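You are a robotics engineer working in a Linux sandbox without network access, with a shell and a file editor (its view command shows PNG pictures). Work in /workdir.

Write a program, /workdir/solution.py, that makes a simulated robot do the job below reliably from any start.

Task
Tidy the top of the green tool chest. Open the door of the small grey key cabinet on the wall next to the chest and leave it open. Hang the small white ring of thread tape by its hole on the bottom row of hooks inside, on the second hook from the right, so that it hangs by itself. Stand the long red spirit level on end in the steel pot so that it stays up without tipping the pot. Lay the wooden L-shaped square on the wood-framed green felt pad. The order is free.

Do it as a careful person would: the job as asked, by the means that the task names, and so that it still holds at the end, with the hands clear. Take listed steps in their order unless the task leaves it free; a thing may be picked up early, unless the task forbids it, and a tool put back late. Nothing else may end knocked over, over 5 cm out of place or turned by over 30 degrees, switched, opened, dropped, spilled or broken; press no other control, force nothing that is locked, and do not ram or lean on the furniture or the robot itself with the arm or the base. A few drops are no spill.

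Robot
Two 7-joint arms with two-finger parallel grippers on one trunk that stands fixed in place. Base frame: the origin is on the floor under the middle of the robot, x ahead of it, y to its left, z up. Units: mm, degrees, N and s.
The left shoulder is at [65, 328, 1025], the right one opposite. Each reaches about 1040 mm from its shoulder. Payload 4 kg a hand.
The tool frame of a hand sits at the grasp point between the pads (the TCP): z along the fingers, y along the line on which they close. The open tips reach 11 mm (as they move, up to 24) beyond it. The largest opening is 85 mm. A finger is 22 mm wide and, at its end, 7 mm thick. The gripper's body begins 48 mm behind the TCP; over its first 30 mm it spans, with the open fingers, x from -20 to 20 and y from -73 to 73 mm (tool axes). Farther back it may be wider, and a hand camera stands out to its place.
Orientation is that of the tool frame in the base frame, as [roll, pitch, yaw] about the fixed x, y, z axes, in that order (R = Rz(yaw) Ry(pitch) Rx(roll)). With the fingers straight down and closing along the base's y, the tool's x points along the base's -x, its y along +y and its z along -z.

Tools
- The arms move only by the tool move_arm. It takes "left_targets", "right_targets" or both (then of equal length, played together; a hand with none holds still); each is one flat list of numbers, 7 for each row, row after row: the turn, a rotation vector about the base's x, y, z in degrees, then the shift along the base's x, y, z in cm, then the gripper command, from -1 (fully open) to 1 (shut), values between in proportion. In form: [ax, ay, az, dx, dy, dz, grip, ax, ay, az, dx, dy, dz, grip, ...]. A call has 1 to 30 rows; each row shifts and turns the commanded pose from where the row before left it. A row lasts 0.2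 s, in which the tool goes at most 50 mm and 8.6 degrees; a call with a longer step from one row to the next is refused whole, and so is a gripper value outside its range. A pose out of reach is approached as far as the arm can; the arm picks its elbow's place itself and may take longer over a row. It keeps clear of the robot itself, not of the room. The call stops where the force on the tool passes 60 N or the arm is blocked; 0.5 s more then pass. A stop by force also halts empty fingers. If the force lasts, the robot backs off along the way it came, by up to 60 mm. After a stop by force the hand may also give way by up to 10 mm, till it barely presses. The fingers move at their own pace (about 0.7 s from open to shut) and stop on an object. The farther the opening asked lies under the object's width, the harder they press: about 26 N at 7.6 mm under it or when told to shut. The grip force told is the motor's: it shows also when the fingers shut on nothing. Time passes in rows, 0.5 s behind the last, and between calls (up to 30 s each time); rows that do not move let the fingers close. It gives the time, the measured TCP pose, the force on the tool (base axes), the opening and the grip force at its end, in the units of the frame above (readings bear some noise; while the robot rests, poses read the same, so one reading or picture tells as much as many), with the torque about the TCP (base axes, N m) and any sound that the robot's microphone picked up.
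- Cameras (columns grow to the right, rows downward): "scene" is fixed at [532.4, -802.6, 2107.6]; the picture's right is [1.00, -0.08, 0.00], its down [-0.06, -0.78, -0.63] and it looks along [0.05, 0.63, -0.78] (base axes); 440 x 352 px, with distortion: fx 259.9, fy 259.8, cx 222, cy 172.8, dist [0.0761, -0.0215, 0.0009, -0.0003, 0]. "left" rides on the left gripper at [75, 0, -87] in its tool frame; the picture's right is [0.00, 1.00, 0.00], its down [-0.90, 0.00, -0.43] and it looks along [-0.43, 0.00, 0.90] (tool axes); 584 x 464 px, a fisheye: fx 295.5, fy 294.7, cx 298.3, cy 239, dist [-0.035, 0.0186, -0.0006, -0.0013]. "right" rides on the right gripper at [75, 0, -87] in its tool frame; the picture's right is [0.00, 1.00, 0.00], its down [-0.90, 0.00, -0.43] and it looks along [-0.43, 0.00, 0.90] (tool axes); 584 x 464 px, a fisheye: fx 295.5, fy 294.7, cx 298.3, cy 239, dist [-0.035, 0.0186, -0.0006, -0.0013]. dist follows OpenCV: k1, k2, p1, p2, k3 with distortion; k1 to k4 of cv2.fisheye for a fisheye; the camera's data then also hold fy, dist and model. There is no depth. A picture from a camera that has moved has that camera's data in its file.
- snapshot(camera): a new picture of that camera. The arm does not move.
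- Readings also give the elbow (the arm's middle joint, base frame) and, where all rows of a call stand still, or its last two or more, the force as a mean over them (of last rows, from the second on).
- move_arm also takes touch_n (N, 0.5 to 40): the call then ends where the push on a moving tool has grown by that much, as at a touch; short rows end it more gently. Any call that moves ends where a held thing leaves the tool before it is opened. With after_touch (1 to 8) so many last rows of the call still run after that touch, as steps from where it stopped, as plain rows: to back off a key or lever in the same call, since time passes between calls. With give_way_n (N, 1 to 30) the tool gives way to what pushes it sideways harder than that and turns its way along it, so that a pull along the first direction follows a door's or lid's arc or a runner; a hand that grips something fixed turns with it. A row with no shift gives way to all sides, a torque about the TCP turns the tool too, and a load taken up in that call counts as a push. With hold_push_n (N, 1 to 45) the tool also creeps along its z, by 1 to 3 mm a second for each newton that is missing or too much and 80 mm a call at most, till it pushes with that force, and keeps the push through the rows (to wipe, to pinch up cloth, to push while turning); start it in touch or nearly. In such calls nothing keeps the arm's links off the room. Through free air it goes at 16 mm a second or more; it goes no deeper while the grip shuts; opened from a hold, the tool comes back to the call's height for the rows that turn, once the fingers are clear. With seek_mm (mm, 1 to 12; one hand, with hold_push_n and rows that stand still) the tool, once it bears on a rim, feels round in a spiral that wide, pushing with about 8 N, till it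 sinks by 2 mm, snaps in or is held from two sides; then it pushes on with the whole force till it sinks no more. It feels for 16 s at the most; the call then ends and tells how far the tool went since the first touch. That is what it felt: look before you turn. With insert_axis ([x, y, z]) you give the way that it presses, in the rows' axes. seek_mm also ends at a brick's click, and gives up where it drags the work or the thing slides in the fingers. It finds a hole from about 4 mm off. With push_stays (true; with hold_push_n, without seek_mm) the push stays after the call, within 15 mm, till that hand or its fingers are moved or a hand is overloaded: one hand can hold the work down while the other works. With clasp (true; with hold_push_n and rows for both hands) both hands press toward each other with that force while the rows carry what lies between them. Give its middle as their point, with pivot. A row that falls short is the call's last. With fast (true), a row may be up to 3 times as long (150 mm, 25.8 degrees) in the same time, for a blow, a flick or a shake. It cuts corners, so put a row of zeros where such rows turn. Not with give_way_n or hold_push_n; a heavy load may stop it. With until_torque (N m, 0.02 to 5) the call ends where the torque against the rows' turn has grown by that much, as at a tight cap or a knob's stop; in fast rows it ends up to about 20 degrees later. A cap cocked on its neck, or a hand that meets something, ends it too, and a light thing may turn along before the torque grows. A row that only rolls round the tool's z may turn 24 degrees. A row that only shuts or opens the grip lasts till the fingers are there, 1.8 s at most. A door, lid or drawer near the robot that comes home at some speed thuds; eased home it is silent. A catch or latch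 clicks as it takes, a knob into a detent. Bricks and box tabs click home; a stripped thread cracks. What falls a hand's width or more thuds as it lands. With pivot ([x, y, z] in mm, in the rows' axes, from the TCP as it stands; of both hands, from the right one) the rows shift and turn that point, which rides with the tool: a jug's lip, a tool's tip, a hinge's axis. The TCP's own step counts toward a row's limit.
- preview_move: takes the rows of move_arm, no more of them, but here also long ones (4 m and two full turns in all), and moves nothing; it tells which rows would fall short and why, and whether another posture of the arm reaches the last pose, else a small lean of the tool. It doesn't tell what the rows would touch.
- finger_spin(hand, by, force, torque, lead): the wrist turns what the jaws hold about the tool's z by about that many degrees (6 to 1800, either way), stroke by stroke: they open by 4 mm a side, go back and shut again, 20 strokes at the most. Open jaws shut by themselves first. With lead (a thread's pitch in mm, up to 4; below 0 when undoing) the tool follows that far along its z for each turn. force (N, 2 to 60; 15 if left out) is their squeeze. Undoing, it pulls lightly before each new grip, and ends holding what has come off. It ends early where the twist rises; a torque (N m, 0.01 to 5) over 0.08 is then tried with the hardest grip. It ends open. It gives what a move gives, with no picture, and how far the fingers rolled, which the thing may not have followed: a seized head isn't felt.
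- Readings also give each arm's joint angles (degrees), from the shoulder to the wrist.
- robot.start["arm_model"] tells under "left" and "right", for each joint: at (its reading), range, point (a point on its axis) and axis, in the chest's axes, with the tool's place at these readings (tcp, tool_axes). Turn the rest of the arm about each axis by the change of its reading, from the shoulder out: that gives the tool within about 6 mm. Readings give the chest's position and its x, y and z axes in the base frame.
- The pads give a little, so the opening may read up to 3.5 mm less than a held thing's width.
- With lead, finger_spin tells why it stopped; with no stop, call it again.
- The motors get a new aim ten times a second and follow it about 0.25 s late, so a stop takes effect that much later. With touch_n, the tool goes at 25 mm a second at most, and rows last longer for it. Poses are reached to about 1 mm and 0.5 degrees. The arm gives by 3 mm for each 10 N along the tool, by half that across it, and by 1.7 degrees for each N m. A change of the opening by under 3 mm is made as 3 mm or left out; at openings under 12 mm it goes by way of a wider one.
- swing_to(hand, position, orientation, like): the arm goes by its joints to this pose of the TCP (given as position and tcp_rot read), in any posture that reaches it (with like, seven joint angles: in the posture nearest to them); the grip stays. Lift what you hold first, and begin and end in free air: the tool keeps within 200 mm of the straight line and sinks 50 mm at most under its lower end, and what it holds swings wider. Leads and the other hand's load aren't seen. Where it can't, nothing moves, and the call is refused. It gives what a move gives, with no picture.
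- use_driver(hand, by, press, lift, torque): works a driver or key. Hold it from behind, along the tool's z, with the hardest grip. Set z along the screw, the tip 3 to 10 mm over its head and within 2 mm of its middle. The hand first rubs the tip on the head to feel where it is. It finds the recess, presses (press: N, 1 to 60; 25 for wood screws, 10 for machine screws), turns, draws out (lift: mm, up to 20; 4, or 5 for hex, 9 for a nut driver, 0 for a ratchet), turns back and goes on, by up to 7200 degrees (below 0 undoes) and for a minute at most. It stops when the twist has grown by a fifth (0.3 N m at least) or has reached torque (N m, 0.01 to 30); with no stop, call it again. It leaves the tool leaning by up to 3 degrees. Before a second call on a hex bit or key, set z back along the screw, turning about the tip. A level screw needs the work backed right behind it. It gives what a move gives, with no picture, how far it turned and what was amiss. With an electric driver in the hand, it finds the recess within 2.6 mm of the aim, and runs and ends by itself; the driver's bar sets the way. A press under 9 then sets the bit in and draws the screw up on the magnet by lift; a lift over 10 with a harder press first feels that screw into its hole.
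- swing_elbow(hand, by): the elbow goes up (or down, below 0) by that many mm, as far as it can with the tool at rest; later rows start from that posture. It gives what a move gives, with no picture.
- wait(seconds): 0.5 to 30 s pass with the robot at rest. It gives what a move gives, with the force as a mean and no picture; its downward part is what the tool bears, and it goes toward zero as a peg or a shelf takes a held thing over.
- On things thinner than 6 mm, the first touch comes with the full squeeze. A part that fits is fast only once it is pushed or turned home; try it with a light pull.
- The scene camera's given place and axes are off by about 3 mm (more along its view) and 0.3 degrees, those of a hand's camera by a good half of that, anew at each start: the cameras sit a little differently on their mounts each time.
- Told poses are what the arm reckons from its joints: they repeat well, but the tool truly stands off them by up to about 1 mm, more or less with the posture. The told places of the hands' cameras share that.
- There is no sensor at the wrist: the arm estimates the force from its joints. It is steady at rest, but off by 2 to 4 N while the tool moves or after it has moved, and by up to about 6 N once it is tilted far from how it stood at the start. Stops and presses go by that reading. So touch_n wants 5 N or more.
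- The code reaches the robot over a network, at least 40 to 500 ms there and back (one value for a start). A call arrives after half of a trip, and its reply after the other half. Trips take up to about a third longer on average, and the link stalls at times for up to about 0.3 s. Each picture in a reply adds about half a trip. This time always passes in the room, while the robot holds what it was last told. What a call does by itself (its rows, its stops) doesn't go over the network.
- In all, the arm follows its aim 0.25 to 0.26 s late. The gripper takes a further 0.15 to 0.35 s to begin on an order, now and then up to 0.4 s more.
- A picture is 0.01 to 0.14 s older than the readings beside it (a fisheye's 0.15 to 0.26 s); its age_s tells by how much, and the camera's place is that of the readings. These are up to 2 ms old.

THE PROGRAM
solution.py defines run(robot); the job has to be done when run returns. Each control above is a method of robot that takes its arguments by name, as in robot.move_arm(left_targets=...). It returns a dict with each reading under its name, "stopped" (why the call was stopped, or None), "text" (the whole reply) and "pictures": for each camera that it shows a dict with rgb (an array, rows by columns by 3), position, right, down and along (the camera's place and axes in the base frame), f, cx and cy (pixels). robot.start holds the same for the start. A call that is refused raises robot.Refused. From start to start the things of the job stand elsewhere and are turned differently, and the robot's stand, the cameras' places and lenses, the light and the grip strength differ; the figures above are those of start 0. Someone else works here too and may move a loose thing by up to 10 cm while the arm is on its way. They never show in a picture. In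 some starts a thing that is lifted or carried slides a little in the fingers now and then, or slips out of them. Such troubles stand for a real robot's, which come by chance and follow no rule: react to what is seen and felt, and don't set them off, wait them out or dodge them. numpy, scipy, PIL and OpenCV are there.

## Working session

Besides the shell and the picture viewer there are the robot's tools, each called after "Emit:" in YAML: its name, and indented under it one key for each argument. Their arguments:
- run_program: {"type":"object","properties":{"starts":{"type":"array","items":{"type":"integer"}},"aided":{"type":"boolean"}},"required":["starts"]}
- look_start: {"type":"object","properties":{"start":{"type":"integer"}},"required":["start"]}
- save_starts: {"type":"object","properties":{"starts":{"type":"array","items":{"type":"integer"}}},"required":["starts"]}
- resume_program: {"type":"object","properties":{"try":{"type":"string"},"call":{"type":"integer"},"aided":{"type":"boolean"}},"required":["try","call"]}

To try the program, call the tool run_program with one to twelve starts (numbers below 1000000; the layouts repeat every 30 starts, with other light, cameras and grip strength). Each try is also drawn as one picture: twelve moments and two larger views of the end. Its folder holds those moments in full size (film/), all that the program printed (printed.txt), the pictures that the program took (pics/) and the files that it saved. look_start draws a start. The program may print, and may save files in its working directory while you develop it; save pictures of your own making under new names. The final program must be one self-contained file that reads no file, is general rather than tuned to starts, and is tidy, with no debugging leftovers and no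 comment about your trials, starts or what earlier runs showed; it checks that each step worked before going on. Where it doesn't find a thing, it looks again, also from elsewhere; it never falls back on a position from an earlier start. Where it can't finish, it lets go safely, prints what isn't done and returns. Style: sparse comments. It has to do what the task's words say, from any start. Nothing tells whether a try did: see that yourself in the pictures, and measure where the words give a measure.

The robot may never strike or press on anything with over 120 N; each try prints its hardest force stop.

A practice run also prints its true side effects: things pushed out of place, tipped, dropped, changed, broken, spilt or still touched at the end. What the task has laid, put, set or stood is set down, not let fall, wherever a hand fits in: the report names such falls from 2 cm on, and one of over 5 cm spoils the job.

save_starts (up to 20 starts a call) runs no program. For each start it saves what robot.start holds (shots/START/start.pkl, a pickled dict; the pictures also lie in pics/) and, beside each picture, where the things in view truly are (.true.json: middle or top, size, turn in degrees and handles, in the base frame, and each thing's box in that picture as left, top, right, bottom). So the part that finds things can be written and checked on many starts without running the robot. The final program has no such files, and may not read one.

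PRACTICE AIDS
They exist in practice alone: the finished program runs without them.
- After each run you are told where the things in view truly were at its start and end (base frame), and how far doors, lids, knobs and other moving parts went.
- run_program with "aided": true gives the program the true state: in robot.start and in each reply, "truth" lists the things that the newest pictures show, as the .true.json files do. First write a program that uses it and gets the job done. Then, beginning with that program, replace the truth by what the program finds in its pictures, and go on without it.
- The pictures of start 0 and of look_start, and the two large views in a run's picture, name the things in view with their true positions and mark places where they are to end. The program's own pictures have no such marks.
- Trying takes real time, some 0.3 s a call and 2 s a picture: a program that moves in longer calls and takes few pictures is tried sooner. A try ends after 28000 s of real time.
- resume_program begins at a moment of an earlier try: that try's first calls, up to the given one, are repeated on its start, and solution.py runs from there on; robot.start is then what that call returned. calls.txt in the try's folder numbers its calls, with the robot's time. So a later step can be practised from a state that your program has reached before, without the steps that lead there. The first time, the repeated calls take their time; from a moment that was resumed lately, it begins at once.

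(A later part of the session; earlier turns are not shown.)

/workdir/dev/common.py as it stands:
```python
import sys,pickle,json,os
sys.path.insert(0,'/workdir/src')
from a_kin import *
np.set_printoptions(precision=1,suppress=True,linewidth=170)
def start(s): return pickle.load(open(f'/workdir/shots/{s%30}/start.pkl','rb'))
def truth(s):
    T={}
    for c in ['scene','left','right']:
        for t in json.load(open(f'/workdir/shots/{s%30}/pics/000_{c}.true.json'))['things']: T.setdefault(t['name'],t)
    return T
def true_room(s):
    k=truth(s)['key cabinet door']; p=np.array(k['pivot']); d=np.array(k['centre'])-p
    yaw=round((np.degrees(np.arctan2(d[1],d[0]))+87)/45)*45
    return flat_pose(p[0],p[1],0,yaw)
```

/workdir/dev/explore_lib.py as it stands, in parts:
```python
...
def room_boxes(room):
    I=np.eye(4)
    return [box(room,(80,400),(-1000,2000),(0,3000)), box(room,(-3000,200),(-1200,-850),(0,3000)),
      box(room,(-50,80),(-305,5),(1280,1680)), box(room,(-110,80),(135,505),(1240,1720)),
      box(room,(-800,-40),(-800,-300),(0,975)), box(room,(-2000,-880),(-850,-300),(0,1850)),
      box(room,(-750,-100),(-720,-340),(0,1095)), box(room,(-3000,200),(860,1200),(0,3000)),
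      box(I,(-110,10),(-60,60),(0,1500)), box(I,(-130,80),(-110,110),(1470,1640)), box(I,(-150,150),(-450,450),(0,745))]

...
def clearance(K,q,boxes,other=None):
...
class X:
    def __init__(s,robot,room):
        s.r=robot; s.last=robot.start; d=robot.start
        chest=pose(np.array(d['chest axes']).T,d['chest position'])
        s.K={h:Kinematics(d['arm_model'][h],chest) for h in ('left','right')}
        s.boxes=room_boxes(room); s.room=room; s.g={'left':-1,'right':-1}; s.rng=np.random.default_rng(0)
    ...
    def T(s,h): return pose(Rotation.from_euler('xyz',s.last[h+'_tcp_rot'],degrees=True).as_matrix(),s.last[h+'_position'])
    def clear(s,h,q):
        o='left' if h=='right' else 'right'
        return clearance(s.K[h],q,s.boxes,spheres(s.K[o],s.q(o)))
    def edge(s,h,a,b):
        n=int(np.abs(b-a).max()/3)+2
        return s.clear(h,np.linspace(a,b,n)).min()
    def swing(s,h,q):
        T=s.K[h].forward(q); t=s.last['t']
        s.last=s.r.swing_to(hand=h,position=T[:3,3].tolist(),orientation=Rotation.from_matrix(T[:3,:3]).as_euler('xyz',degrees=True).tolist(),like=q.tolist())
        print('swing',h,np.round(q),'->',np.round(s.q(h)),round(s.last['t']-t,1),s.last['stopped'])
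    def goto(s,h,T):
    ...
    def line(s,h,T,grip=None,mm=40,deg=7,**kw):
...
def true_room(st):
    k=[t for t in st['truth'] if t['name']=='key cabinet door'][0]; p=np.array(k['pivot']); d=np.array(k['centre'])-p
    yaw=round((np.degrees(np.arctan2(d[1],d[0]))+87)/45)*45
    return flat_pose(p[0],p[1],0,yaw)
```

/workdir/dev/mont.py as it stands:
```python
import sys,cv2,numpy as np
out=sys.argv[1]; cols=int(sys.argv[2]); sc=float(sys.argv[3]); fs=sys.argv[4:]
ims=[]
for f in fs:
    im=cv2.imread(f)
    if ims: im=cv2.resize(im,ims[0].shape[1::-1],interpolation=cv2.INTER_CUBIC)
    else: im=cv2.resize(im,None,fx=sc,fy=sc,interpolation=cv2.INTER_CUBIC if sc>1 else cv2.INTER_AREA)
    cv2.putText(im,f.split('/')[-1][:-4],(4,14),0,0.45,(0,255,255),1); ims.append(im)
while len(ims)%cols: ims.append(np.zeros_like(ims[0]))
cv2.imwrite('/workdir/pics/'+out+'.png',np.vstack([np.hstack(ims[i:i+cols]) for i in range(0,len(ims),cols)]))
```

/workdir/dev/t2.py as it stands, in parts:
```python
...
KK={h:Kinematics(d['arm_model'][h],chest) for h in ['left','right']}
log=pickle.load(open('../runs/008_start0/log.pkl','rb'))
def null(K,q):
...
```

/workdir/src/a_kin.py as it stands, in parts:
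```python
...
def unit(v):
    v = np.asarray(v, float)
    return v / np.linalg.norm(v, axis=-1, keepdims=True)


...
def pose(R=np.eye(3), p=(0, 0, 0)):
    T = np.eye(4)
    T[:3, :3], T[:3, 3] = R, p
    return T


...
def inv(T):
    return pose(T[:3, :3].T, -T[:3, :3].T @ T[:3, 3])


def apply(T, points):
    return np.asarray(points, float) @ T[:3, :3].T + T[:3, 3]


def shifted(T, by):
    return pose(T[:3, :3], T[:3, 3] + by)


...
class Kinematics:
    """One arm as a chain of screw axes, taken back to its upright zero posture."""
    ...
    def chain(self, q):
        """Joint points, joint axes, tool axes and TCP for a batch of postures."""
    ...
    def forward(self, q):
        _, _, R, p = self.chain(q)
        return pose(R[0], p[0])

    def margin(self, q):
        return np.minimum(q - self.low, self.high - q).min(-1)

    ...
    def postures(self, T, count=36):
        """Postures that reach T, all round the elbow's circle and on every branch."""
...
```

```bash
cd /workdir/dev; cat > t3.py <<'E'
from common import *
tr=true_room
exec(open('explore_lib.py').read())
d=start(0); chest=pose(np.array(d['chest axes']).T,d['chest position'])
KK={h:Kinematics(d['arm_model'][h],chest) for h in ['left','right']}
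room=tr(0); B=room_boxes(room)
log=pickle.load(open('../runs/008_start0/log.pkl','rb'))
def rep(K,q,g):
    Q=np.linspace(q,g,20); T=inv(room)@K.forward(g); T0=inv(room)@K.forward(q)
    P=K.chain(Q)[3]
    print(g.round(0),T0[:3,3],T[:3,3],T[:3,2],[int(clearance(K,Q,[b]).min()) for b in B],'sink',int(min(P[0,2],P[-1,2])-P[:,2].min()))
for h,kind,q,g,q1,t in log:
    if kind!='line': print(kind,end=' '); rep(KK[h],q,g)
print('ref');rep(KK['right'],np.array([44,19,33,64,-85,71,108.]),np.array([21,39,28,55,-127,60,102.]))
print('ok');rep(KK['right'],np.array([68,39,94,100,-155,84,98.]),np.array([37,52,80,56,-157,74,81.]))
print('ref');rep(KK['left'],np.array([37,16,-15,88,-63,-72,82.]),np.array([33,37,-36,93,-36,-111,67.]))
E
python3 t3.py
```

```text
swing [125. -27.  92.  44.  37.  93. 119.] [-656.4 -181.5 1136.1] [-562.6 -446.5 1352.6] [ 0.5 -0.4 -0.8] [578, 385, 451, 549, 166, 30, 87, 869, 274, 311, 342] sink 0
swing [ 81. -30.  28.  58.  24.  91. 137.] [-634.9 -284.7 1291.8] [-627.8 -192.3 1475.5] [ 0.8 -0.1 -0.6] [651, 522, 521, 563, 268, 58, 175, 855, 281, 227, 339] sink 0
swing [ 56. -25.  22.  82.  35.  51. 134.] [-619.  -280.1 1379.6] [-542.8 -270.8 1479.9] [ 0.8 -0.5 -0.3] [581, 530, 451, 532, 290, 88, 244, 829, 267, 195, 336] sink 0
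swing [ 31.   2. -15.  90.  46.  29.  77.] [-545.6 -174.8 1415. ] [-283.1  -92.3 1314.3] [ 0.9 -0.3 -0.4] [327, 623, 197, 239, 297, 221, 277, 779, 163, 78, 335] sink 0
swing [28. 17. 12. 69. 85. 25. 83.] [-269.9  -35.5 1456.2] [-292.4 -432.8 1460.6] [ 0.6 -0.8  0. ] [294, 375, 164, 189, 280, 215, 251, 758, 157, 74, 350] sink 0
refused [ 13.  45.   1.  34.  86.  28. 116.] [-259.2 -472.4 1453.1] [-223.2 -597.6 1432. ] [ 0.5 -0.9  0.2] [249, 219, 191, 409, 230, 194, 210, 847, 229, 188, 319] sink 0
swing [35.  2.  7. 15. 62. 58. 99.] [-307.  -474.6 1425.6] [-688.6 -301.4 1867.5] [ 0.3 -0.9  0.4] [334, 346, 234, 419, 270, 135, 248, 807, 198, 128, 345] sink 0
swing [ 57.  27.  13.  37.  11.  75. 122.] [-655.8 -297.9 1865.3] [-207.1  -25.  1320.5] [ 0.7 -0.3 -0.7] [242, 509, 112, 123, 289, 147, 296, 749, 130, 65, 342] sink 0
swing [ 63.  29.  34.  11. -15. 100. 101.] [-147.2  -74.4 1325.3] [-279.5   61.8 1406.8] [ 0.7 -0.1 -0.7] [183, 730, 53, 115, 277, 251, 287, 682, 108, 52, 329] sink 0
swing [ 44.   0.  24.  68.  -7.  78. 124.] [-277.4   -8.1 1384.5] [-434.8 -161.1 1307.7] [ 0.6 -0.1 -0.8] [314, 652, 184, 176, 297, 223, 239, 757, 142, 70, 352] sink 0
swing [-22. -28. -14.  91.  23.  69.  99.] [-688.   -53.7 1095.3] [-768.8 -293.2 1359.1] [ 0.1 -0.8 -0.6] [702, 526, 578, 559, 225, 65, 176, 616, 136, 103, 322] sink 0
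swing [-18. -53.  -1. 116. -24.  80. 100.] [-760.7 -108.1 1030.7] [-716.3  -51.4 1199.1] [ 0.6 -0.3 -0.7] [762, 698, 634, 590, 166, 191, 188, 499, 152, 145, 254] sink 0
swing [-19. -62. -24. 119. -41.  68.  90.] [-711.5  -57.3 1186. ] [-604.    71.3 1177.2] [ 0.7 -0.3 -0.6] [650, 745, 526, 468, 306, 245, 264, 466, 56, 70, 287] sink 0
swing [-34. -43. -54. 126. -78.  51.  72.] [-564.7   87.9 1199.4] [-454.   116.8 1100.5] [ 0.8  0.1 -0.6] [510, 879, 421, 343, 368, 329, 377, 465, 42, 97, 285] sink 0
ref
[  21.   39.   28.   55. -127.   60.  102.] [-230.6   18.6 1414.5] [-129.4 -282.8 1434.8] [0.9 0.2 0.3] [185, 449, 55, 153, 247, 214, 192, 799, 170, 95, 327] sink 0
ok
[  37.   52.   80.   56. -157.   74.   81.] [-270.5 -191.2 1446.3] [-128.1 -276.6 1437.1] [0.9 0.2 0.3] [185, 453, 57, 307, 252, 241, 193, 705, 99, 88, 306] sink 0
ref
[  33.   37.  -36.   93.  -36. -111.   67.] [-185.4 -106.1 1446.2] [-278.  -122.1 1378.7] [ 0.7 -0.4  0.6] [231, 666, 101, 168, 311, 420, 289, 380, 186, 111, 331] sink 0
```

```bash
cd /workdir; cat > dev/e4.py <<'E'
def run(robot):
    import pickle,time
    np.set_printoptions(precision=1,suppress=True,linewidth=170)
    x=X(robot,true_room(robot.start)); room=x.room
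    log=[]; rng=np.random.default_rng(2)
    import io,contextlib
    for h in ['right']:
      K=x.K[h]
      x.line(h,shifted(x.T(h),[0,0,120]))
      for it in range(220):
        q=x.q(h); lim=min(30,x.clear(h,q)[0]-1)
        for k in range(3000):
            g=q+rng.normal(0,rng.choice([10,25,45]),7)
            if K.margin(g)>6 and K.forward(g)[0,3]>350 and 950<K.forward(g)[2,3]<1600 and x.clear(h,g)[0]>30 and x.edge(h,q,g)>lim: break
        else: continue
        t=x.last['t']
        for tr in range(3):
          try:
            with contextlib.redirect_stdout(io.StringIO()): x.swing(h,g)
            log.append((h,'swing%d'%tr,q,g,x.q(h),x.last['t']-t,x.last['stopped'])); break
          except robot.Refused as e:
            log.append((h,'refused',q,g,q,0,str(e)))
            if tr==1: g=g+rng.normal(0,1,7)
    pickle.dump(log,open('log.pkl','wb'))
E
cat src/a_kin.py dev/explore_lib.py dev/e4.py > solution.py
```

```text
(no output)
```

Emit:
run_program:
  starts: [0]
  aided: true

```text
start 0: the program ran to its end; ended at 506 s after 237 calls; force stops 0; side effects: none; picture: runs/009_start0/film.png
truly, at the start (base frame, mm): key cabinet door middle [791.0, 196.0, 1480.0], turned to 0.0 degrees (shut 0.0, open 105.0); thread tape middle [863.0, -141.0, 968.0], turned 45.0 degrees; spirit level middle [718.0, -428.0, 986.0], turned 45.0 degrees; stick pot middle [750.0, -190.0, 1025.0], turned 99.0 degrees; clamping square middle [610.0, -379.0, 969.0], turned 170.0 degrees; felted display panel middle [969.0, -219.0, 969.0], turned 45.0 degrees; first aid cabinet door middle [416.0, 486.0, 1480.0], turned to 0.0 degrees (shut 0.0, open 105.0); top tool cabinet drawer middle [729.0, -305.0, 872.0], slid to 0.0 (shut 0.0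, open 375.0)
truly, at the end (base frame, mm): key cabinet door middle [791.0, 196.0, 1480.0], turned to 0.0 degrees (shut 0.0, open 105.0); thread tape middle [863.0, -141.0, 968.0], turned 45.0 degrees; bottom fourth key hook top [862.0, 193.0, 1378.0], turned -45.0 degrees; spirit level middle [718.0, -428.0, 986.0], turned 45.0 degrees; stick pot middle [750.0, -190.0, 1025.0], turned 99.0 degrees; clamping square middle [610.0, -379.0, 969.0], turned 170.0 degrees; felted display panel middle [969.0, -219.0, 969.0], turned 45.0 degrees; first aid cabinet door middle [416.0, 486.0, 1480.0], turned to 0.0 degrees (shut 0.0, open 105.0)
truly, parts that move: key cabinet door turns from 0 (shut) to 105 (open) degrees: 0 at the start, 0 to 0 on the way, 0 at the end; first aid cabinet door turns from 0 (shut) to 105 (open) degrees: 0 at the start, 0 to 0 on the way, 0 at the end; top tool cabinet drawer slides from 0 (shut) to 375 (open) mm: 0 at the start, 0 to 0 on the way, 0 at the end; top left locker door turns from 0 (shut) to 105 (open) degrees: 0 at the start, 0 to 0 on the way, 0 at the end; second tool cabinet drawer slides from 0 (shut) to 375 (open) mm: 0 at the start, 0 to 0 on the way, 0 at the end; third tool cabinet drawer slides from 0 (shut) to 375 (open) mm: 0 at the start, 0 to 0 on the way, 0 at the end
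line right 3 err [ 0.4  0.5 -0.7] [-0.1 -0.   0. ] [114. -24.  72.  68.  26. 118. 150.] 1.4 None F [1.4, 0.7, -0.4] open 85.1 []
```

```bash
cd /workdir/dev; cat > t3.py <<'E'
from common import *
tr=true_room
exec(open('explore_lib.py').read())
d=start(0); chest=pose(np.array(d['chest axes']).T,d['chest position'])
KK={h:Kinematics(d['arm_model'][h],chest) for h in ['left','right']}
room=tr(0); B=room_boxes(room)
log=pickle.load(open('../runs/009_start0/log.pkl','rb'))
def rep(K,q,g):
    Q=np.linspace(q,g,20); T=inv(room)@K.forward(g); T0=inv(room)@K.forward(q)
    P=K.chain(Q)[3]; u=unit(P[-1]-P[0])
    return (q.round(0).astype(int),g.round(0).astype(int),int(clearance(K,Q,B).min()),'sink',int(min(P[0,2],P[-1,2])-P[:,2].min()),'dev',int(np.linalg.norm(np.cross(P-P[0],u),axis=1).max()))
import collections
print(collections.Counter(l[1] for l in log)); last=None
for h,kind,q,g,q1,t,msg in log:
    if kind=='refused' and last is not None and np.abs(last-g).max()<5: continue
    if kind!='swing0' or np.abs(q1-g).max()>10 or msg: print(kind,*rep(KK[h],q,g),(q1-g).round(0).astype(int) if kind!='refused' else '',msg[:20] if msg else '')
    last=g
print(np.percentile([np.abs(l[4]-l[3]).max() for l in log if l[1]!='refused'],[50,80,90,95,100]))
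E
python3 t3.py
```

```text
Counter({'swing0': 212, 'refused': 24})
swing0 [ 61 -14  52 100  -7  27  62] [ 72 -36  40 101 -15  34  81] 75 sink 0 dev 17 [-15   6  -1   0 -23   6  19] 
swing0 [  53   27   79   80 -159  -44   80] [  65   26   84   70 -161  -48   87] 46 sink 0 dev 4 [ -3  -4 -10   0  12  -3  -7] 
refused [  76   60   65   82 -148  -85   43] [  69   69   61   84 -140  -93   42] 35 sink 0 dev 1  it found no way ther
refused [  53   31   51   39 -129 -103   -3] [  61   42   45   42 -113 -107  -17] 89 sink 0 dev 3  it found no way ther
refused [  62   31   55   31 -111  -96  -25] [  52   58  100   45 -127  -70  -35] 64 sink 2 dev 4  it found no way ther
swing0 [ -17  -19  -22  129  -31   11 -104] [ -12  -30  -12  129   -1   -3 -101] 83 sink 0 dev 11 [  1   0   1   0 -16   0  16] 
refused [ 71  19  70  45  44 107 -72] [ 56  42  69  30  38  72 -88] 38 sink 0 dev 20  it found no way ther
refused [ 71  19  70  45  44 107 -72] [ 10  58  85  28  28  30 -69] 43 sink 0 dev 79  it found no way ther
refused [  57   24   36   36  -24  107 -114] [  34   37   85   48   16   62 -168] 63 sink 9 dev 155  it found no way ther
swing0 [  58    0   48   44    5   86 -140] [  40    0   45   46   -7   79 -139] 135 sink 0 dev 2 [11 -1 10  0  1  0  0] 
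refused [  28   33   56   15   17   81 -156] [   8   47   77   21   24   68 -160] 138 sink 2 dev 16  it found no way ther
refused [  15   40   71   42   27   77 -155] [  50   66   97   25    0   58 -153] 49 sink 0 dev 84  it found no way ther
swing0 [  37   12   81   61  -46   52 -140] [ 55  30  78  74 -85  14 -71] 72 sink 0 dev 25 [ -7  -7 -19   0  31  -9 -21] 
swing0 [  94   10  127  108 -114   62   77] [ 108   -1  127  114 -111   64   69] 72 sink 0 dev 1 [-10   0 -11   1  -1   0   0] 
[ 2.1  5.   6.5  8.7 31.4]
```

```bash
cd /workdir/dev; cat > t4.py <<'E'
from common import *
d=start(0); chest=pose(np.array(d['chest axes']).T,d['chest position'])
KK={h:Kinematics(d['arm_model'][h],chest) for h in ['left','right']}
room=true_room(0)
log=pickle.load(open('../runs/009_start0/log.pkl','rb'))
log+=[(l[0],l[1].replace('swing','swing0'),*l[2:],'') for l in pickle.load(open('../runs/008_start0/log.pkl','rb')) if l[1]!='line']
log.append(('right','refused',0,np.array([21,39,28,55,-127,60,102.]),0,0,0));log.append(('left','refused',0,np.array([33,37,-36,93,-36,-111,67.]),0,0,0))
log.append(('right','swing0',0,np.array([37,52,80,56,-157,74,81.]),np.array([32,44,57,56,-142,68,91.]),0,0))
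log.append(('right','swing0',0,np.array([48,61,103,97,-117,72,70.]),np.array([48,58,101,97,-116,69,72.]),0,0))
def tau(K,q):
    P,A,R,p=K.chain(q);P=P[0];A=A[0];R=R[0];p=p[0]
    ms=[(1.377,P[0]),(1.1636,(P[1]+P[2])/2),(1.1636,(P[2]+P[3])/2),(0.93,P[3]*.64+.36*P[4]),(0.678,P[4]*.4+P[5]*.6),(0.678,P[5]*.6+P[6]*.4),(0.5,P[6]-R[:,2]*35),(1.1,p-R[:,2]*95)]
    return np.array([sum(A[i]@np.cross((c-P[i])/1000,[0,0,-9.81*m]) for m,c in ms[i:]) for i in range(7)])
rows=[];last=None
for h,kind,q,g,q1,t,msg in log:
    if kind=='refused' and last is not None and np.abs(last-g).max()<5: continue
    last=g; K=KK[h]; u=g if kind=='refused' else q1
    rows.append((np.abs(tau(K,u)).max(),kind,u.round(0),tau(K,u)[:6],np.abs(tau(K,g)).max()))
rows.sort(key=lambda r:-r[0])
for r in rows[:30]: print(r[1],r[2],r[3],round(r[4],1))
for r in rows[30:]:
    if r[1]=='refused': print('late',r[1],r[2],r[3])
E
python3 t4.py
```

```text
swing0 [  16.   62.   35.   34. -103.  -76.   -9.] [ 0.  27.3 -5.2  8.9 -3.2  0.3] 27.2
refused [  50.   66.   97.   25.    0.   58. -153.] [ 0.  27.2 -6.8  2.  -2.6  1.3] 27.2
refused [ 13.  45.   1.  34.  86.  28. 116.] [ 0.  27.  -0.9 12.3 -1.5  0.5] 27.0
refused [ 10.  58.  85.  28.  28.  30. -69.] [ 0.  26.7 -6.1  4.6 -1.5  0.4] 26.7
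refused [  21.   39.   28.   55. -127.   60.  102.] [ 0.  24.7 -0.8 10.7  2.8 -0.6] 24.7
swing0 [  31.   60.   82.   34.   25.   68. -154.] [ 0.  24.6 -7.2  5.1 -2.9  1.1] 24.7
swing0 [  32.   44.   57.   56. -142.   68.   91.] [ 0.  24.5 -3.5  8.5  3.  -0.1] 24.8
swing0 [   6.   52.   35.   40. -107.  -92.   -7.] [ 0.  24.1 -4.9  8.4 -3.4 -0.2] 24.2
swing0 [  14.   51.   70.   36.   27.   69. -166.] [ 0.  22.9 -6.6  7.3 -2.9  1.4] 22.8
refused [   8.   47.   77.   21.   24.   68. -160.] [ 0.  22.4 -4.8  5.9 -2.6  1.9] 22.4
swing0 [  25.   52.   80.   38.   24.   66. -168.] [ 0.  22.2 -7.   6.5 -2.8  1.4] 22.3
swing0 [ 62.  37.  48.  56. -83. -20. -43.] [ 0.  22.  -4.9 11.3 -1.   1.6] 21.9
swing0 [  17.   42.   48.   37.   38.   72. -149.] [ 0.  22.  -4.9  9.3 -2.9  1.4] 22.0
swing0 [  67.   55.   63.   58. -153.  -84.   36.] [ 0.  21.4 -7.7  6.7 -3.3 -0. ] 21.4
swing0 [  14.   46.   76.   39.   25.   52. -164.] [ 0.  21.4 -6.5  7.8 -2.3  1.6] 21.3
refused [  52.   58.  100.   45. -127.  -70.  -35.] [ 0.  21.1 -7.2  3.8 -2.3 -0.9] 21.1
swing0 [ -21.   33.  -44.   44. -146.  -65.  -51.] [ 0.  21.1  3.1 10.4 -0.5 -2.4] 21.1
swing0 [  65.   46.   50.   32. -113.  -97.  -15.] [ 0.  21.1 -4.5  7.3 -3.1 -1.3] 21.0
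swing0 [   9.   42.   52.   43.   40.   82. -148.] [ 0.  20.8 -5.4  8.7 -3.1  1. ] 20.8
swing0 [ 51.  34.  47.  60. -88. -27. -38.] [ 0.  20.5 -4.8 11.4 -1.4  1.2] 20.5
refused [ 56.  42.  69.  30.  38.  72. -88.] [ 0.  20.2 -5.1  7.4 -2.8  1.8] 20.2
swing0 [ 57.  27.  12.  38.  12.  74. 122.] [ 0.  19.9 -0.9 10.7 -0.9  2.2] 20.0
refused [  33.   37.  -36.   93.  -36. -111.   67.] [ 0.  19.9  2.3  7.8 -2.4  1.2] 19.9
swing0 [ -20.   25.  -16.   63. -150.  -60.  -80.] [ 0.  19.9  0.9 11.3 -1.1 -1.7] 19.9
refused [  61.   42.   45.   42. -113. -107.  -17.] [ 0.  19.8 -4.4  7.5 -3.2 -0.9] 19.8
swing0 [  67.   29.   11.   84. -112.  -56.  -14.] [ 0.  19.7 -2.  10.2 -2.5  0.6] 19.6
swing0 [  60.   35.   52.   41.  -24.  108. -150.] [ 0.  19.6 -2.9  7.9 -0.3  0.3] 19.7
swing0 [  23.   26.   17.   26.  -10.   76. -119.] [ 0.  19.4 -0.5 10.   0.   2.7] 19.4
swing0 [  57.   29.   36.   58. -152.  -59.  -14.] [ 0.  19.2 -3.4 11.1 -2.  -1.6] 19.2
swing0 [   7.   28.   15.   27.   -4.   92. -118.] [ 0.  19.2 -0.5  9.5 -0.2  1.9] 19.3
late refused [  69.   69.   61.   84. -140.  -93.   42.] [ 0.  19.  -8.6  2.7 -3.   1.4]
late refused [  34.   37.   85.   48.   16.   62. -168.] [ 0.  16.1 -6.1  8.5 -2.2  2.2]
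```

```bash
cd /workdir/dev; cat >> t4.py <<'E'
print()
rows=[];last=None
for h,kind,q,g,q1,t,msg in log:
    if kind=='refused' and last is not None and np.abs(last-g).max()<5: continue
    last=g; K=KK[h]; T=K.forward(g); P=K.chain(g)[0][0]
    rows.append((T[0,3],kind,T[:3,3].round(0),T[:3,2],int(np.linalg.norm(T[:3,3]-K.shoulder)),(inv(room)@T)[:3,3].round(0),apply(inv(room),P[3]).round(0),apply(inv(room),P[5]).round(0)))
rows.sort(key=lambda r:-r[0])
for r in rows[:24]: print(*r[1:])
for r in rows[24:]:
    if r[1]=='refused': print('late',*r[1:])
E
python3 t4.py | tail -n +33
```

```text
refused [ 945. -284. 1432.] [ 1.  -0.3  0.2] 975 [-223. -598. 1432.] [-634. -167. 1324.] [-372. -330. 1386.]
refused [ 849. -608. 1501.] [ 0.5 -0.7  0.4] 962 [-519. -759. 1501.] [-592. -221. 1240.] [-473. -483. 1369.]
refused [ 831. -104. 1359.] [ 0.8 -0.6  0.2] 870 [-176. -390. 1359.] [-493.   20. 1187.] [-225.  -88. 1309.]
swing0 [ 808. -151. 1486.] [ 0.9 -0.2  0.3] 896 [-225. -406. 1486.] [-647.   14. 1374.] [-382. -154. 1400.]
swing0 [ 800. -271. 1427.] [ 1.  -0.1 -0. ] 843 [-317. -486. 1427.] [-670.   22. 1388.] [-516. -249. 1428.]
swing0 [ 793. -531. 1306.] [ 0.2 -0.9  0.3] 810 [-505. -665. 1306.] [-556. -188. 1219.] [-342. -418. 1215.]
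refused [ 788.    5. 1435.] [0.5 0.8 0.3] 900 [-129. -283. 1435.] [-640. -118. 1350.] [-419. -343. 1345.]
swing0 [ 785.   10. 1437.] [0.5 0.8 0.3] 900 [-128. -277. 1437.] [-551.  -61. 1279.] [-418. -338. 1347.]
swing0 [ 779. -377. 1272.] [ 0.7 -0.  -0.7] 762 [-405. -546. 1272.] [-797. -212. 1381.] [-553. -380. 1487.]
swing0 [ 779. -217. 1461.] [ 1.  -0.1  0. ] 848 [-292. -433. 1461.] [-761.  -46. 1426.] [-480. -187. 1446.]
swing0 [ 778. -340. 1216.] [ 0.9 -0.4 -0.2] 743 [-380. -519. 1216.] [-625.   36. 1357.] [-484. -237. 1291.]
swing0 [ 772. -266. 1118.] [ 0.9  0.2 -0.5] 720 [-332. -462. 1118.] [-510.    2. 1223.] [-559. -306. 1261.]
swing0 [ 768.   48. 1480.] [1.  0.1 0.3] 922 [-113. -238. 1480.] [-632.   66. 1357.] [-341.  -49. 1390.]
swing0 [ 764. -332. 1590.] [ 1.   0.  -0.1] 902 [-385. -504. 1590.] [-799. -158. 1408.] [-607. -291. 1619.]
swing0 [ 761. -465. 1382.] [ 0.3 -1.   0.1] 798 [-481. -596. 1382.] [-528. -106. 1231.] [-333. -328. 1338.]
swing0 [ 760. -243. 1342.] [ 0.9 -0.3 -0.1] 773 [-324. -438. 1342.] [-712.   16. 1410.] [-455. -158. 1361.]
swing0 [ 756. -523. 1509.] [ 1.  -0.1  0.3] 869 [-526. -633. 1509.] [-712.  -81. 1403.] [-705. -395. 1426.]
swing0 [ 754. -202. 1540.] [ 1.  -0.   0.2] 873 [-300. -404. 1540.] [-732.   27. 1417.] [-502. -183. 1464.]
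swing0 [ 749. -444. 1177.] [ 0.7 -0.6 -0.4] 714 [-475. -572. 1177.] [-649.  -21. 1376.] [-506. -293. 1308.]
swing0 [ 744. -322. 1402.] [ 1.  -0.3 -0.1] 781 [-391. -482. 1402.] [-766.    8. 1430.] [-543. -213. 1418.]
swing0 [ 741. -262. 1348.] [ 0.9  0.2 -0.3] 757 [-351. -438. 1348.] [-853.  -89. 1436.] [-596. -269. 1434.]
swing0 [ 737. -295. 1300.] [ 0.7  0.1 -0.6] 731 [-377. -458. 1300.] [-829. -171. 1408.] [-573. -327. 1501.]
swing0 [ 737. -457. 1253.] [ 0.7 -0.6 -0.4] 725 [-492. -572. 1253.] [-655.   -1. 1380.] [-519. -283. 1361.]
swing0 [ 711. -136. 1406.] [ 0.8  0.2 -0.6] 779 [-284. -328. 1406.] [-707.  -80. 1400.] [-495. -204. 1596.]
late refused [ 677. -229. 1522.] [ 0.6 -0.8  0.1] 799 [-373. -369. 1522.] [-597.   39. 1332.] [-345.  -63. 1491.]
late refused [ 640. -676. 1526.] [ 0.1 -1.   0.1] 840 [-716. -659. 1526.] [-637. -201. 1306.] [-513. -429. 1483.]
late refused [ 610. -603. 1458.] [ 0.3 -1.  -0.2] 751 [-685. -586. 1458.] [-631.  -65. 1358.] [-532. -322. 1509.]
late refused [ 584. -291. 1583.] [ 0.  -0.8  0.6] 766 [-483. -347. 1583.] [-521.   26. 1240.] [-323. -171. 1384.]
late refused [ 570.   13. 1379.] [0.8 0.2 0.6] 696 [-278. -122. 1379.] [-356.  219. 1363.] [-502.   -6. 1200.]
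late refused [ 537. -220. 1418.] [ 0.2 -1.   0. ] 627 [-466. -264. 1418.] [-605.   67. 1334.] [-305.    1. 1405.]
late refused [ 489. -279. 1108.] [-0.  -1.   0.2] 440 [-541. -272. 1108.] [-518.  151. 1172.] [-329.  -59. 1034.]
```

```bash
cd /workdir; cat > dev/e5.py <<'E'
def run(robot):
    np.set_printoptions(precision=1,suppress=True,linewidth=170)
    x=X(robot,true_room(robot.start)); h='right'; K=x.K[h]
    x.line(h,shifted(x.T(h),[0,0,120]))
    def sw(g):
        try: x.swing(h,np.array(g,float)); return True
        except robot.Refused as e: print('REFUSED',np.round(g)); return False
    sw([80,-30,28,58,24,92,137]); sw([55,-25,22,85,36,48,134]); sw([30,19,13,70,92,28,74])
    a=np.array([18,29,-7,42,61,43,109.]); b=np.array([13,45,1,34,86,28,116.])
    sw(a)
    for f in (1,.75,.5,.25):
        if sw(a+(b-a)*f): break
    for f in (.5,.75,1): sw(a+(b-a)*f)
    T=K.forward(b)
    sw(a)
    Q=K.postures(T,24); Q=Q[np.argsort(np.linalg.norm(Q-b,axis=1))][:6]
    for g in Q:
        if x.edge(h,x.q(h),g)>30 and sw(g): sw(a)
    x.line(h,T)
    sw(x.q(h)); sw(b)
    for by in (-30,-30,30,30,30):
        try:
            x.last=robot.swing_elbow(hand=h,by=by); print('elbow',by,x.q(h),x.last[h+'_elbow'],x.last['t'],x.last['text'][:100].split('t:')[0])
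        except robot.Refused as e: print(e)
        sw(x.q(h))
E
cat src/a_kin.py dev/explore_lib.py dev/e5.py > solution.py
```

```text
(no output)
```

Emit:
run_program:
  starts: [0]
  aided: true

```text
start 0: the program ran to its end; ended at 43 s after 31 calls; force stops 0; side effects: none; picture: runs/010_start0/film.png
truly, at the start (base frame, mm): key cabinet door middle [791.0, 196.0, 1480.0], turned to 0.0 degrees (shut 0.0, open 105.0); thread tape middle [863.0, -141.0, 968.0], turned 45.0 degrees; spirit level middle [718.0, -428.0, 986.0], turned 45.0 degrees; stick pot middle [750.0, -190.0, 1025.0], turned 99.0 degrees; clamping square middle [610.0, -379.0, 969.0], turned 170.0 degrees; felted display panel middle [969.0, -219.0, 969.0], turned 45.0 degrees; first aid cabinet door middle [416.0, 486.0, 1480.0], turned to 0.0 degrees (shut 0.0, open 105.0); top tool cabinet drawer middle [729.0, -305.0, 872.0], slid to 0.0 (shut 0.0, open 375.0)
truly, at the end (base frame, mm): key cabinet door middle [791.0, 196.0, 1480.0], turned to 0.0 degrees (shut 0.0, open 105.0); thread tape middle [863.0, -141.0, 968.0], turned 45.0 degrees; spirit level middle [718.0, -428.0, 986.0], turned 45.0 degrees; stick pot middle [750.0, -190.0, 1025.0], turned 99.0 degrees; clamping square middle [610.0, -379.0, 969.0], turned 170.0 degrees; felted display panel middle [969.0, -219.0, 969.0], turned 45.0 degrees; first aid cabinet door middle [416.0, 486.0, 1480.0], turned to 0.0 degrees (shut 0.0, open 105.0)
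truly, parts that move: key cabinet door turns from 0 (shut) to 105 (open) degrees: 0 at the start, 0 to 0 on the way, 0 at the end; first aid cabinet door turns from 0 (shut) to 105 (open) degrees: 0 at the start, 0 to 0 on the way, 0 at the end; top tool cabinet drawer slides from 0 (shut) to 375 (open) mm: 0 at the start, 0 to 0 on the way, 0 at the end; top left locker door turns from 0 (shut) to 105 (open) degrees: 0 at the start, 0 to 0 on the way, 0 at the end
0.7] [-0.1 -0.   0. ] [114. -24.  72.  68.  26. 118. 150.] 1.4 None F [1.4, 0.7, -0.4] open 85.1 []
swing right [ 80. -30.  28.  58.  24.  92. 137.] -> [ 79. -30.  28.  58.  23.  92. 137.] 3.1 None
REFUSED [ 55 -25  22  85  36  48 134]
swing right [30. 19. 13. 70. 92. 28. 74.] -> [31. 19. 14. 70. 92. 28. 74.] 4.8 None
swing right [ 18.  29.  -7.  42.  61.  43. 109.] -> [ 18.  29.  -7.  42.  62.  43. 108.] 2.8 None
REFUSED [ 13.  45.   1.  34.  86.  28. 116.]
REFUSED [ 14.  41.  -1.  36.  80.  32. 114.]
swing right [ 16.  37.  -3.  38.  74.  36. 112.] -> [ 16.  37.  -0.  38.  71.  34. 113.] 2.3 None
swing right [ 16.  37.  -3.  38.  74.  36. 112.] -> [ 16.  37.  -0.  38.  71.  34. 113.] 1.0 None
swing right [ 14.  41.  -1.  36.  80.  32. 114.] -> [ 15.  41.   1.  36.  79.  31. 114.] 1.4 None
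swing right [ 13.  45.   1.  34.  86.  28. 116.] -> [ 14.  45.   4.  34.  84.  27. 116.] 1.3 None
swing right [ 18.  29.  -7.  42.  61.  43. 109.] -> [ 18.  29.  -8.  42.  62.  43. 108.] 2.3 None
REFUSED [ 13.  45.  -0.  34.  87.  28. 116.]
REFUSED [ 18.  45.  18.  34.  71.  23. 118.]
REFUSED [  8.  46. -18.  33. 101.  33. 117.]
REFUSED [  3.  48. -36.  33. 113.  38. 119.]
REFUSED [ 23.  46.  36.  35.  51.  19. 125.]
REFUSED [  0.  51. -52.  33. 125.  42. 122.]
line right 6 err [-0.7  0.6 -1.3] [-0.3 -0.1 -0. ] [ 14.  45.   5.  33.  81.  27. 118.] 4.1 None F [4.0, -0.9, 1.5] open 85.1 []
swing right [ 14.  45.   5.  33.  81.  27. 118.] -> [ 14.  45.   5.  33.  81.  27. 118.] 1.2 None
swing right [ 13.  45.   1.  34.  86.  28. 116.] -> [ 14.  45.   3.  34.  84.  28. 117.] 1.3 None
elbow -30 [  1.2  50.1 -47.2  32.8 120.6  40.9 121.6] [380.1, -331.1, 1298.1] 29.7 
swing right [  1.  50. -47.  33. 121.  41. 122.] -> [  2.  50. -44.  33. 118.  40. 121.] 1.4 None
elbow -30 [ -1.4  54.  -66.2  32.6 134.2  45.7 126.3] [396.0, -346.8, 1277.0] 33.0 
swing right [ -1.  54. -66.  33. 134.  46. 126.] -> [ -1.  53. -61.  33. 131.  44. 125.] 1.4 None
elbow 30 [  4.1  47.7 -32.3  33.4 110.6  37.1 118.3] [367.8, -314.1, 1310.9] 36.4 
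swing right [  4.  48. -32.  33. 111.  37. 118.] -> [  4.  48. -32.  33. 111.  37. 118.] 1.1 None
elbow 30 [  7.   46.2 -20.3  33.7 102.1  33.8 116.7] [361.0, -298.9, 1317.9] 39.0 
swing right [  7.  46. -20.  34. 102.  34. 117.] -> [  8.  46. -17.  34.  99.  33. 117.] 1.2 None
elbow 30 [  7.9  45.9 -16.9  33.6  99.3  32.9 116.8] [358.7, -294.0, 1319.1] 41.3 
swing right [  8.  46. -17.  34.  99.  33. 117.] -> [  8.  46. -17.  34.  99.  33. 117.] 1.1 None
```

```bash
cd /workdir; python3 - <<'E'
s=open('dev/explore_lib.py').read()
s=s.replace("    def swing(s,h,q):\n","""    def swing(s,h,q,depth=0):
        try: s.swing0(h,q)
        except s.r.Refused:
            print('refused')
            if depth>3: raise
            s.swing(h,(s.q(h)+q)/2,depth+1); s.swing(h,q,depth+1)
    def swing0(s,h,q):
""").replace("print('swing',h,","0 and print('swing',h,")
open('dev/explore_lib.py','w').write(s)
E
cat src/a_kin.py dev/explore_lib.py dev/e2.py > solution.py
```

```text
(no output)
```

Emit:
run_program:
  starts: [0]
  aided: true

```text
start 0: the program ran to its end; ended at 86 s after 54 calls; force stops 0; side effects: none; picture: runs/011_start0/film.png
truly, at the start (base frame, mm): key cabinet door middle [791.0, 196.0, 1480.0], turned to 0.0 degrees (shut 0.0, open 105.0); thread tape middle [863.0, -141.0, 968.0], turned 45.0 degrees; spirit level middle [718.0, -428.0, 986.0], turned 45.0 degrees; stick pot middle [750.0, -190.0, 1025.0], turned 99.0 degrees; clamping square middle [610.0, -379.0, 969.0], turned 170.0 degrees; felted display panel middle [969.0, -219.0, 969.0], turned 45.0 degrees; first aid cabinet door middle [416.0, 486.0, 1480.0], turned to 0.0 degrees (shut 0.0, open 105.0); top tool cabinet drawer middle [729.0, -305.0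, 872.0], slid to 0.0 (shut 0.0, open 375.0)
truly, at the end (base frame, mm): key cabinet door middle [578.0, 186.0, 1480.0], turned to 90.8 degrees (shut 0.0, open 105.0); thread tape middle [863.0, -141.0, 968.0], turned 45.0 degrees; bottom fourth key hook top [862.0, 193.0, 1378.0], turned -45.0 degrees; spirit level middle [718.0, -428.0, 986.0], turned 45.0 degrees; stick pot middle [750.0, -190.0, 1025.0], turned 99.0 degrees; clamping square middle [610.0, -379.0, 969.0], turned 170.0 degrees; felted display panel middle [969.0, -219.0, 969.0], turned 45.0 degrees; first aid cabinet door middle [416.0, 486.0, 1480.0], turned to 0.0 degrees (shut 0.0, open 105.0)
truly, parts that move: key cabinet door turns from 0 (shut) to 105 (open) degrees: 0 at the start, 0 to 90.8 on the way, 90.8 at the end; first aid cabinet door turns from 0 (shut) to 105 (open) degrees: 0 at the start, 0 to 0 on the way, 0 at the end; top tool cabinet drawer slides from 0 (shut) to 375 (open) mm: 0 at the start, 0 to 0 on the way, 0 at the end
0.2 -0.2  0.1] [-0.1  0.1  0.2] [  16.   42.  -37.   33. -149.  -19.   84.] 1.0 None F [6.3, 2.1, 1.3] open 33.3 []
line right 2 err [0.6 0.8 0.1] [ 0.   0.  -0.1] [  15.   40.  -35.   37. -149.  -17.   82.] 1.3 None F [4.8, 2.2, 0.1] open 33.3 []
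line right 3 err [ 0.   0.8 -0.1] [-0.  -0.1 -0.2] [  14.   35.  -30.   45. -148.  -14.   75.] 2.3 None F [3.4, -0.6, 0.8] open 33.3 []
line right 3 err [-0.2  1.4  0.2] [-0.  -0.1  0.3] [  17.   30.  -22.   52. -146.  -11.   67.] 1.5 None F [3.7, -1.5, 1.4] open 33.3 []
line right 3 err [-1.9  1.3  0.1] [ 0.1 -0.   0.2] [  21.   26.  -14.   58. -145.   -8.   61.] 1.4 None F [4.5, -2.5, 0.8] open 33.3 []
line right 5 err [0.7 2.7 0.3] [-0.   0.   0.4] [  33.   20.    3.   66. -142.   -6.   51.] 2.4 None F [5.0, -5.4, -1.1] open 33.3 []
line right 4 err [-1.7  3.   0.2] [ 0.  -0.1 -0. ] [  47.   16.   20.   72. -138.   -5.   42.] 1.6 None F [4.7, -8.3, -2.6] open 33.3 []
line right 5 err [0.9 3.3 0.4] [-0.1 -0.   0.5] [  72.   15.   47.   77. -132.   -5.   31.] 1.8 None F [2.6, -10.5, -4.5] open 33.3 []
line right 4 err [-1.7  4.1  0.2] [ 0.  -0.1  0.3] [  89.   15.   64.   80. -128.   -7.   24.] 1.7 None F [0.4, -14.6, -6.2] open 33.3 []
line right 5 err [-0.6  3.7  0.4] [-0.2 -0.3 -0. ] [ 104.   17.   78.   82. -130.  -10.   24.] 2.3 None F [-2.1, -20.0, -6.7] open 33.3 []
line right 5 err [ 1.4 -0.7  0.3] [-0.  0.  0.] [ 113.   20.   84.   83. -129.  -15.   20.] 1.9 None F [-5.6, -21.6, -5.9] open 33.3 []
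line right 4 err [ 2.8 -4.9  0.3] [-0.1 -0.  -0.5] [ 118.   22.   86.   82. -128.  -21.   18.] 1.7 None F [-9.0, -19.8, -4.3] open 33.3 []
line right 4 err [ 2.7 -6.   0.3] [-0.   0.2 -0.5] [ 120.   25.   87.   80. -131.  -26.   17.] 1.6 None F [-8.6, -16.1, -2.3] open 33.3 []
line right 4 err [ 0.4 -5.1  0.3] [ 0.   0.  -0.2] [ 120.   28.   84.   76. -133.  -33.   18.] 2.2 None F [-5.6, -8.9, -3.7] open 33.3 []
line right 4 err [-1.3 -3.5  0.5] [ 0.  -0.1 -0.6] [ 119.   30.   81.   72. -135.  -39.   18.] 1.7 None F [-1.4, -3.0, -6.8] open 33.3 []
grip -0.3 56.0 0.1 [2.4, -0.4, 1.2]
line right 2 err [-1.9  0.5 -6. ] [ 0.1  0.2 -0.1] [ 134.   27.   83.   76. -126.  -49.   13.] 1.3 None F [3.2, -2.3, 0.7] open 56.0 []
grip -1 84.8 0.0 [1.9, -2.1, 0.8]
look right (-420, -170, 1480) (50, -170, 1450)
look right (-230, -220, 1450) (50, -170, 1400)
look right (-120, -210, 1420) (50, -190, 1380)
no clear ik
look right (-120, -300, 1380) (50, -200, 1380)
no ik
look right (-120, -130, 1380) (50, -150, 1380)
no clear ik
```

```bash
cd /workdir; head -16 runs/011_start0/printed.txt; python3 dev/mont.py a 4 0.75 $(ls runs/011_start0/pics/*right.png | tail -n +2)
```

```text
look right (-230, -300, 1480) (0, -252, 1444)
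refused
refused
look right (-130, -370, 1440) (20, -330, 1444)
no ik
look right (-130, -300, 1330) (0, -252, 1400)
no ik
line right 2 err [-0.9  0.3  1.2] [ 0.1 -0.2  0. ] [  12.   39.  -38.   41. -152.  -16.   86.] 2.5 None F [2.5, 0.2, 0.4] open 55.2 []
line right 4 err [ 0.5 -0.3 -1.1] [ 0.1 -0.2  0. ] [  17.   46.  -40.   25. -150.  -23.   91.] 2.8 None F [2.8, -1.2, 1.0] open 55.2 []
grip 1 33.3 26.4 [1.2, -3.5, 0.7]
line right 1 err [-1.7 -1.5  0.1] [ 0.1  0.1 -0.2] [  16.   45.  -40.   27. -150.  -22.   90.] 1.6 None F [6.5, 0.5, 0.8] open 33.3 []
line right 1 err [-0.1 -0.2  0.1] [-0.1  0.1  0.1] [  16.   44.  -38.   31. -150.  -20.   86.] 1.0 None F [6.7, 1.9, 1.3] open 33.3 []
line right 1 err [-0.2 -0.2  0.1] [-0.1  0.1  0.2] [  16.   42.  -37.   33. -149.  -19.   84.] 1.0 None F [6.3, 2.1, 1.3] open 33.3 []
line right 2 err [0.6 0.8 0.1] [ 0.   0.  -0.1] [  15.   40.  -35.   37. -149.  -17.   82.] 1.3 None F [4.8, 2.2, 0.1] open 33.3 []
line right 3 err [ 0.   0.8 -0.1] [-0.  -0.1 -0.2] [  14.   35.  -30.   45. -148.  -14.   75.] 2.3 None F [3.4, -0.6, 0.8] open 33.3 []
line right 3 err [-0.2  1.4  0.2] [-0.  -0.1  0.3] [  17.   30.  -22.   52. -146.  -11.   67.] 1.5 None F [3.7, -1.5, 1.4] open 33.3 []
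```

View /workdir/pics/a.png

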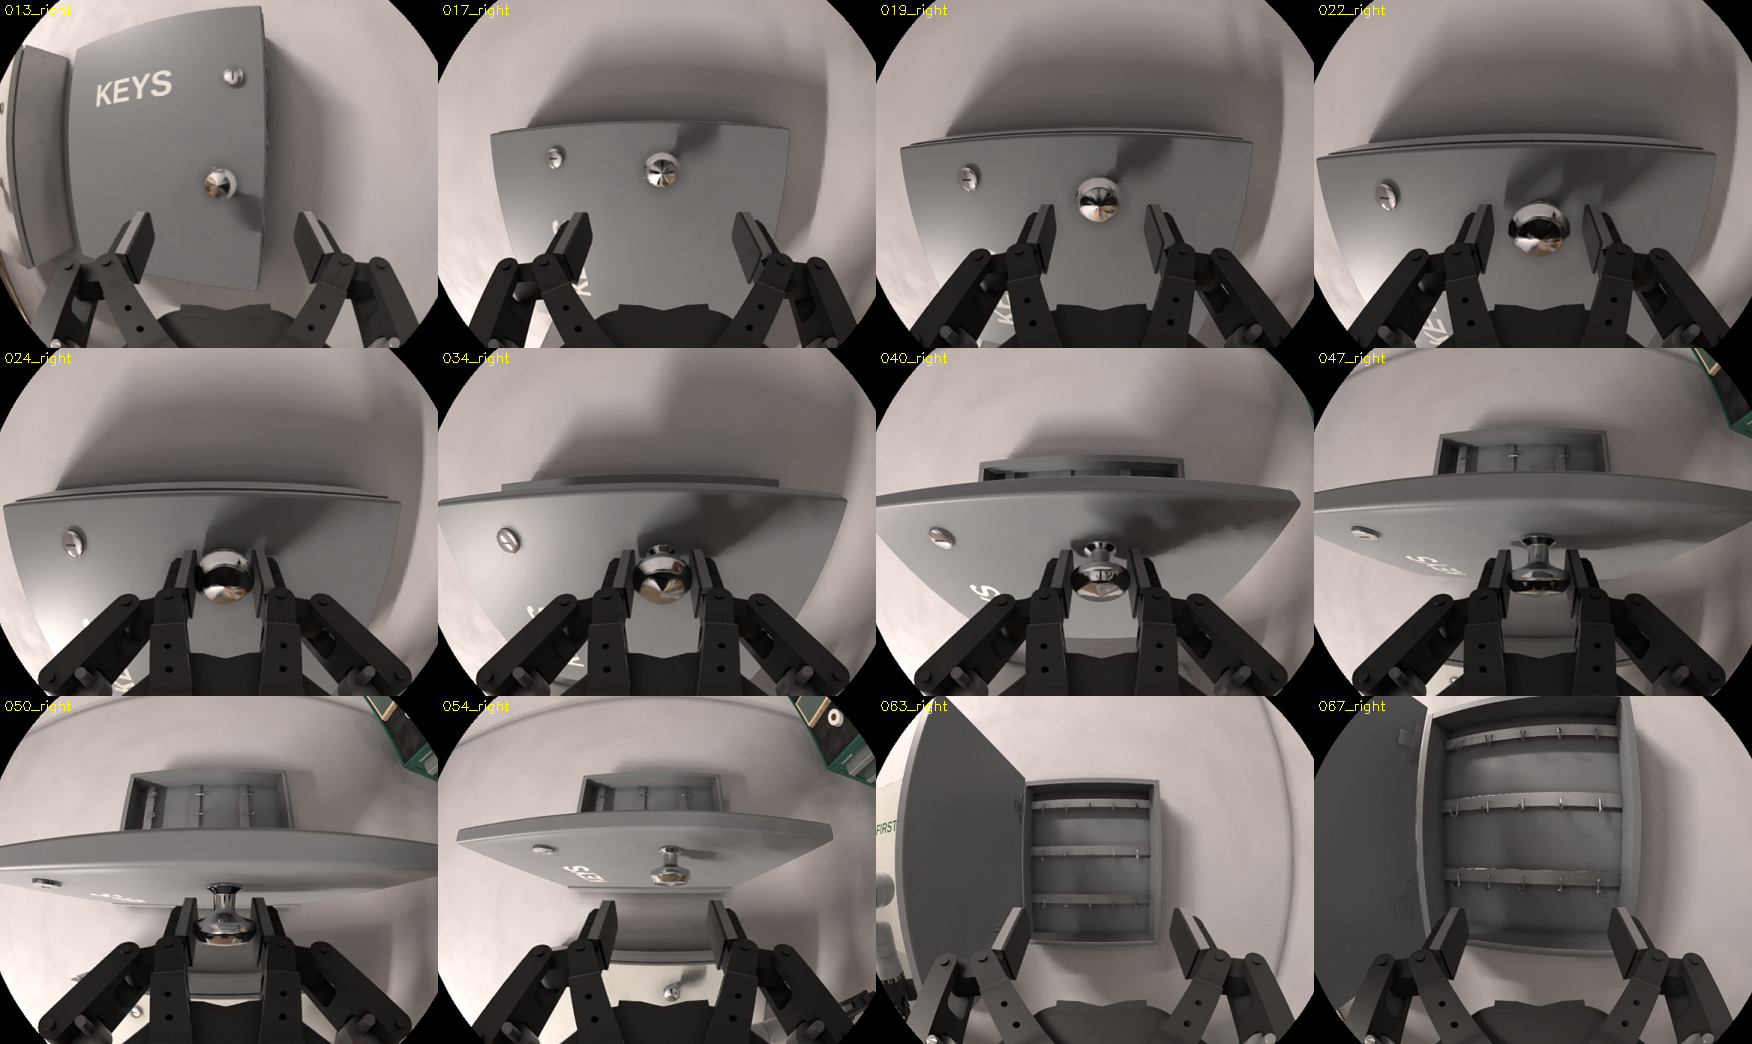

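```bash
cd /workdir; python3 -c "
import cv2
im=cv2.imread('runs/011_start0/pics/067_right.png')
cv2.imwrite('pics/a.png',cv2.resize(im[100:350,130:450],None,fx=4,fy=4,interpolation=cv2.INTER_CUBIC))"; tail -12 runs/011_start0/calls.txt; ls runs/011_start0/pics | tail -5; cat runs/011_start0/pics/067_right.true.json 2>/dev/null
```

```text
41 64.1 s snapshot
42 65.9 s move_arm
43 69.1 s swing_to
44 72.0 s swing_to
45 75.0 s swing_to
46 78.0 s swing_to
47 79.5 s wait
48 79.8 s snapshot
49 83.3 s swing_to
50 84.7 s wait
51 85.0 s snapshot
52 85.6 s snapshot
063_right.png
067_right.json
067_right.png
068_scene.json
068_scene.png
```

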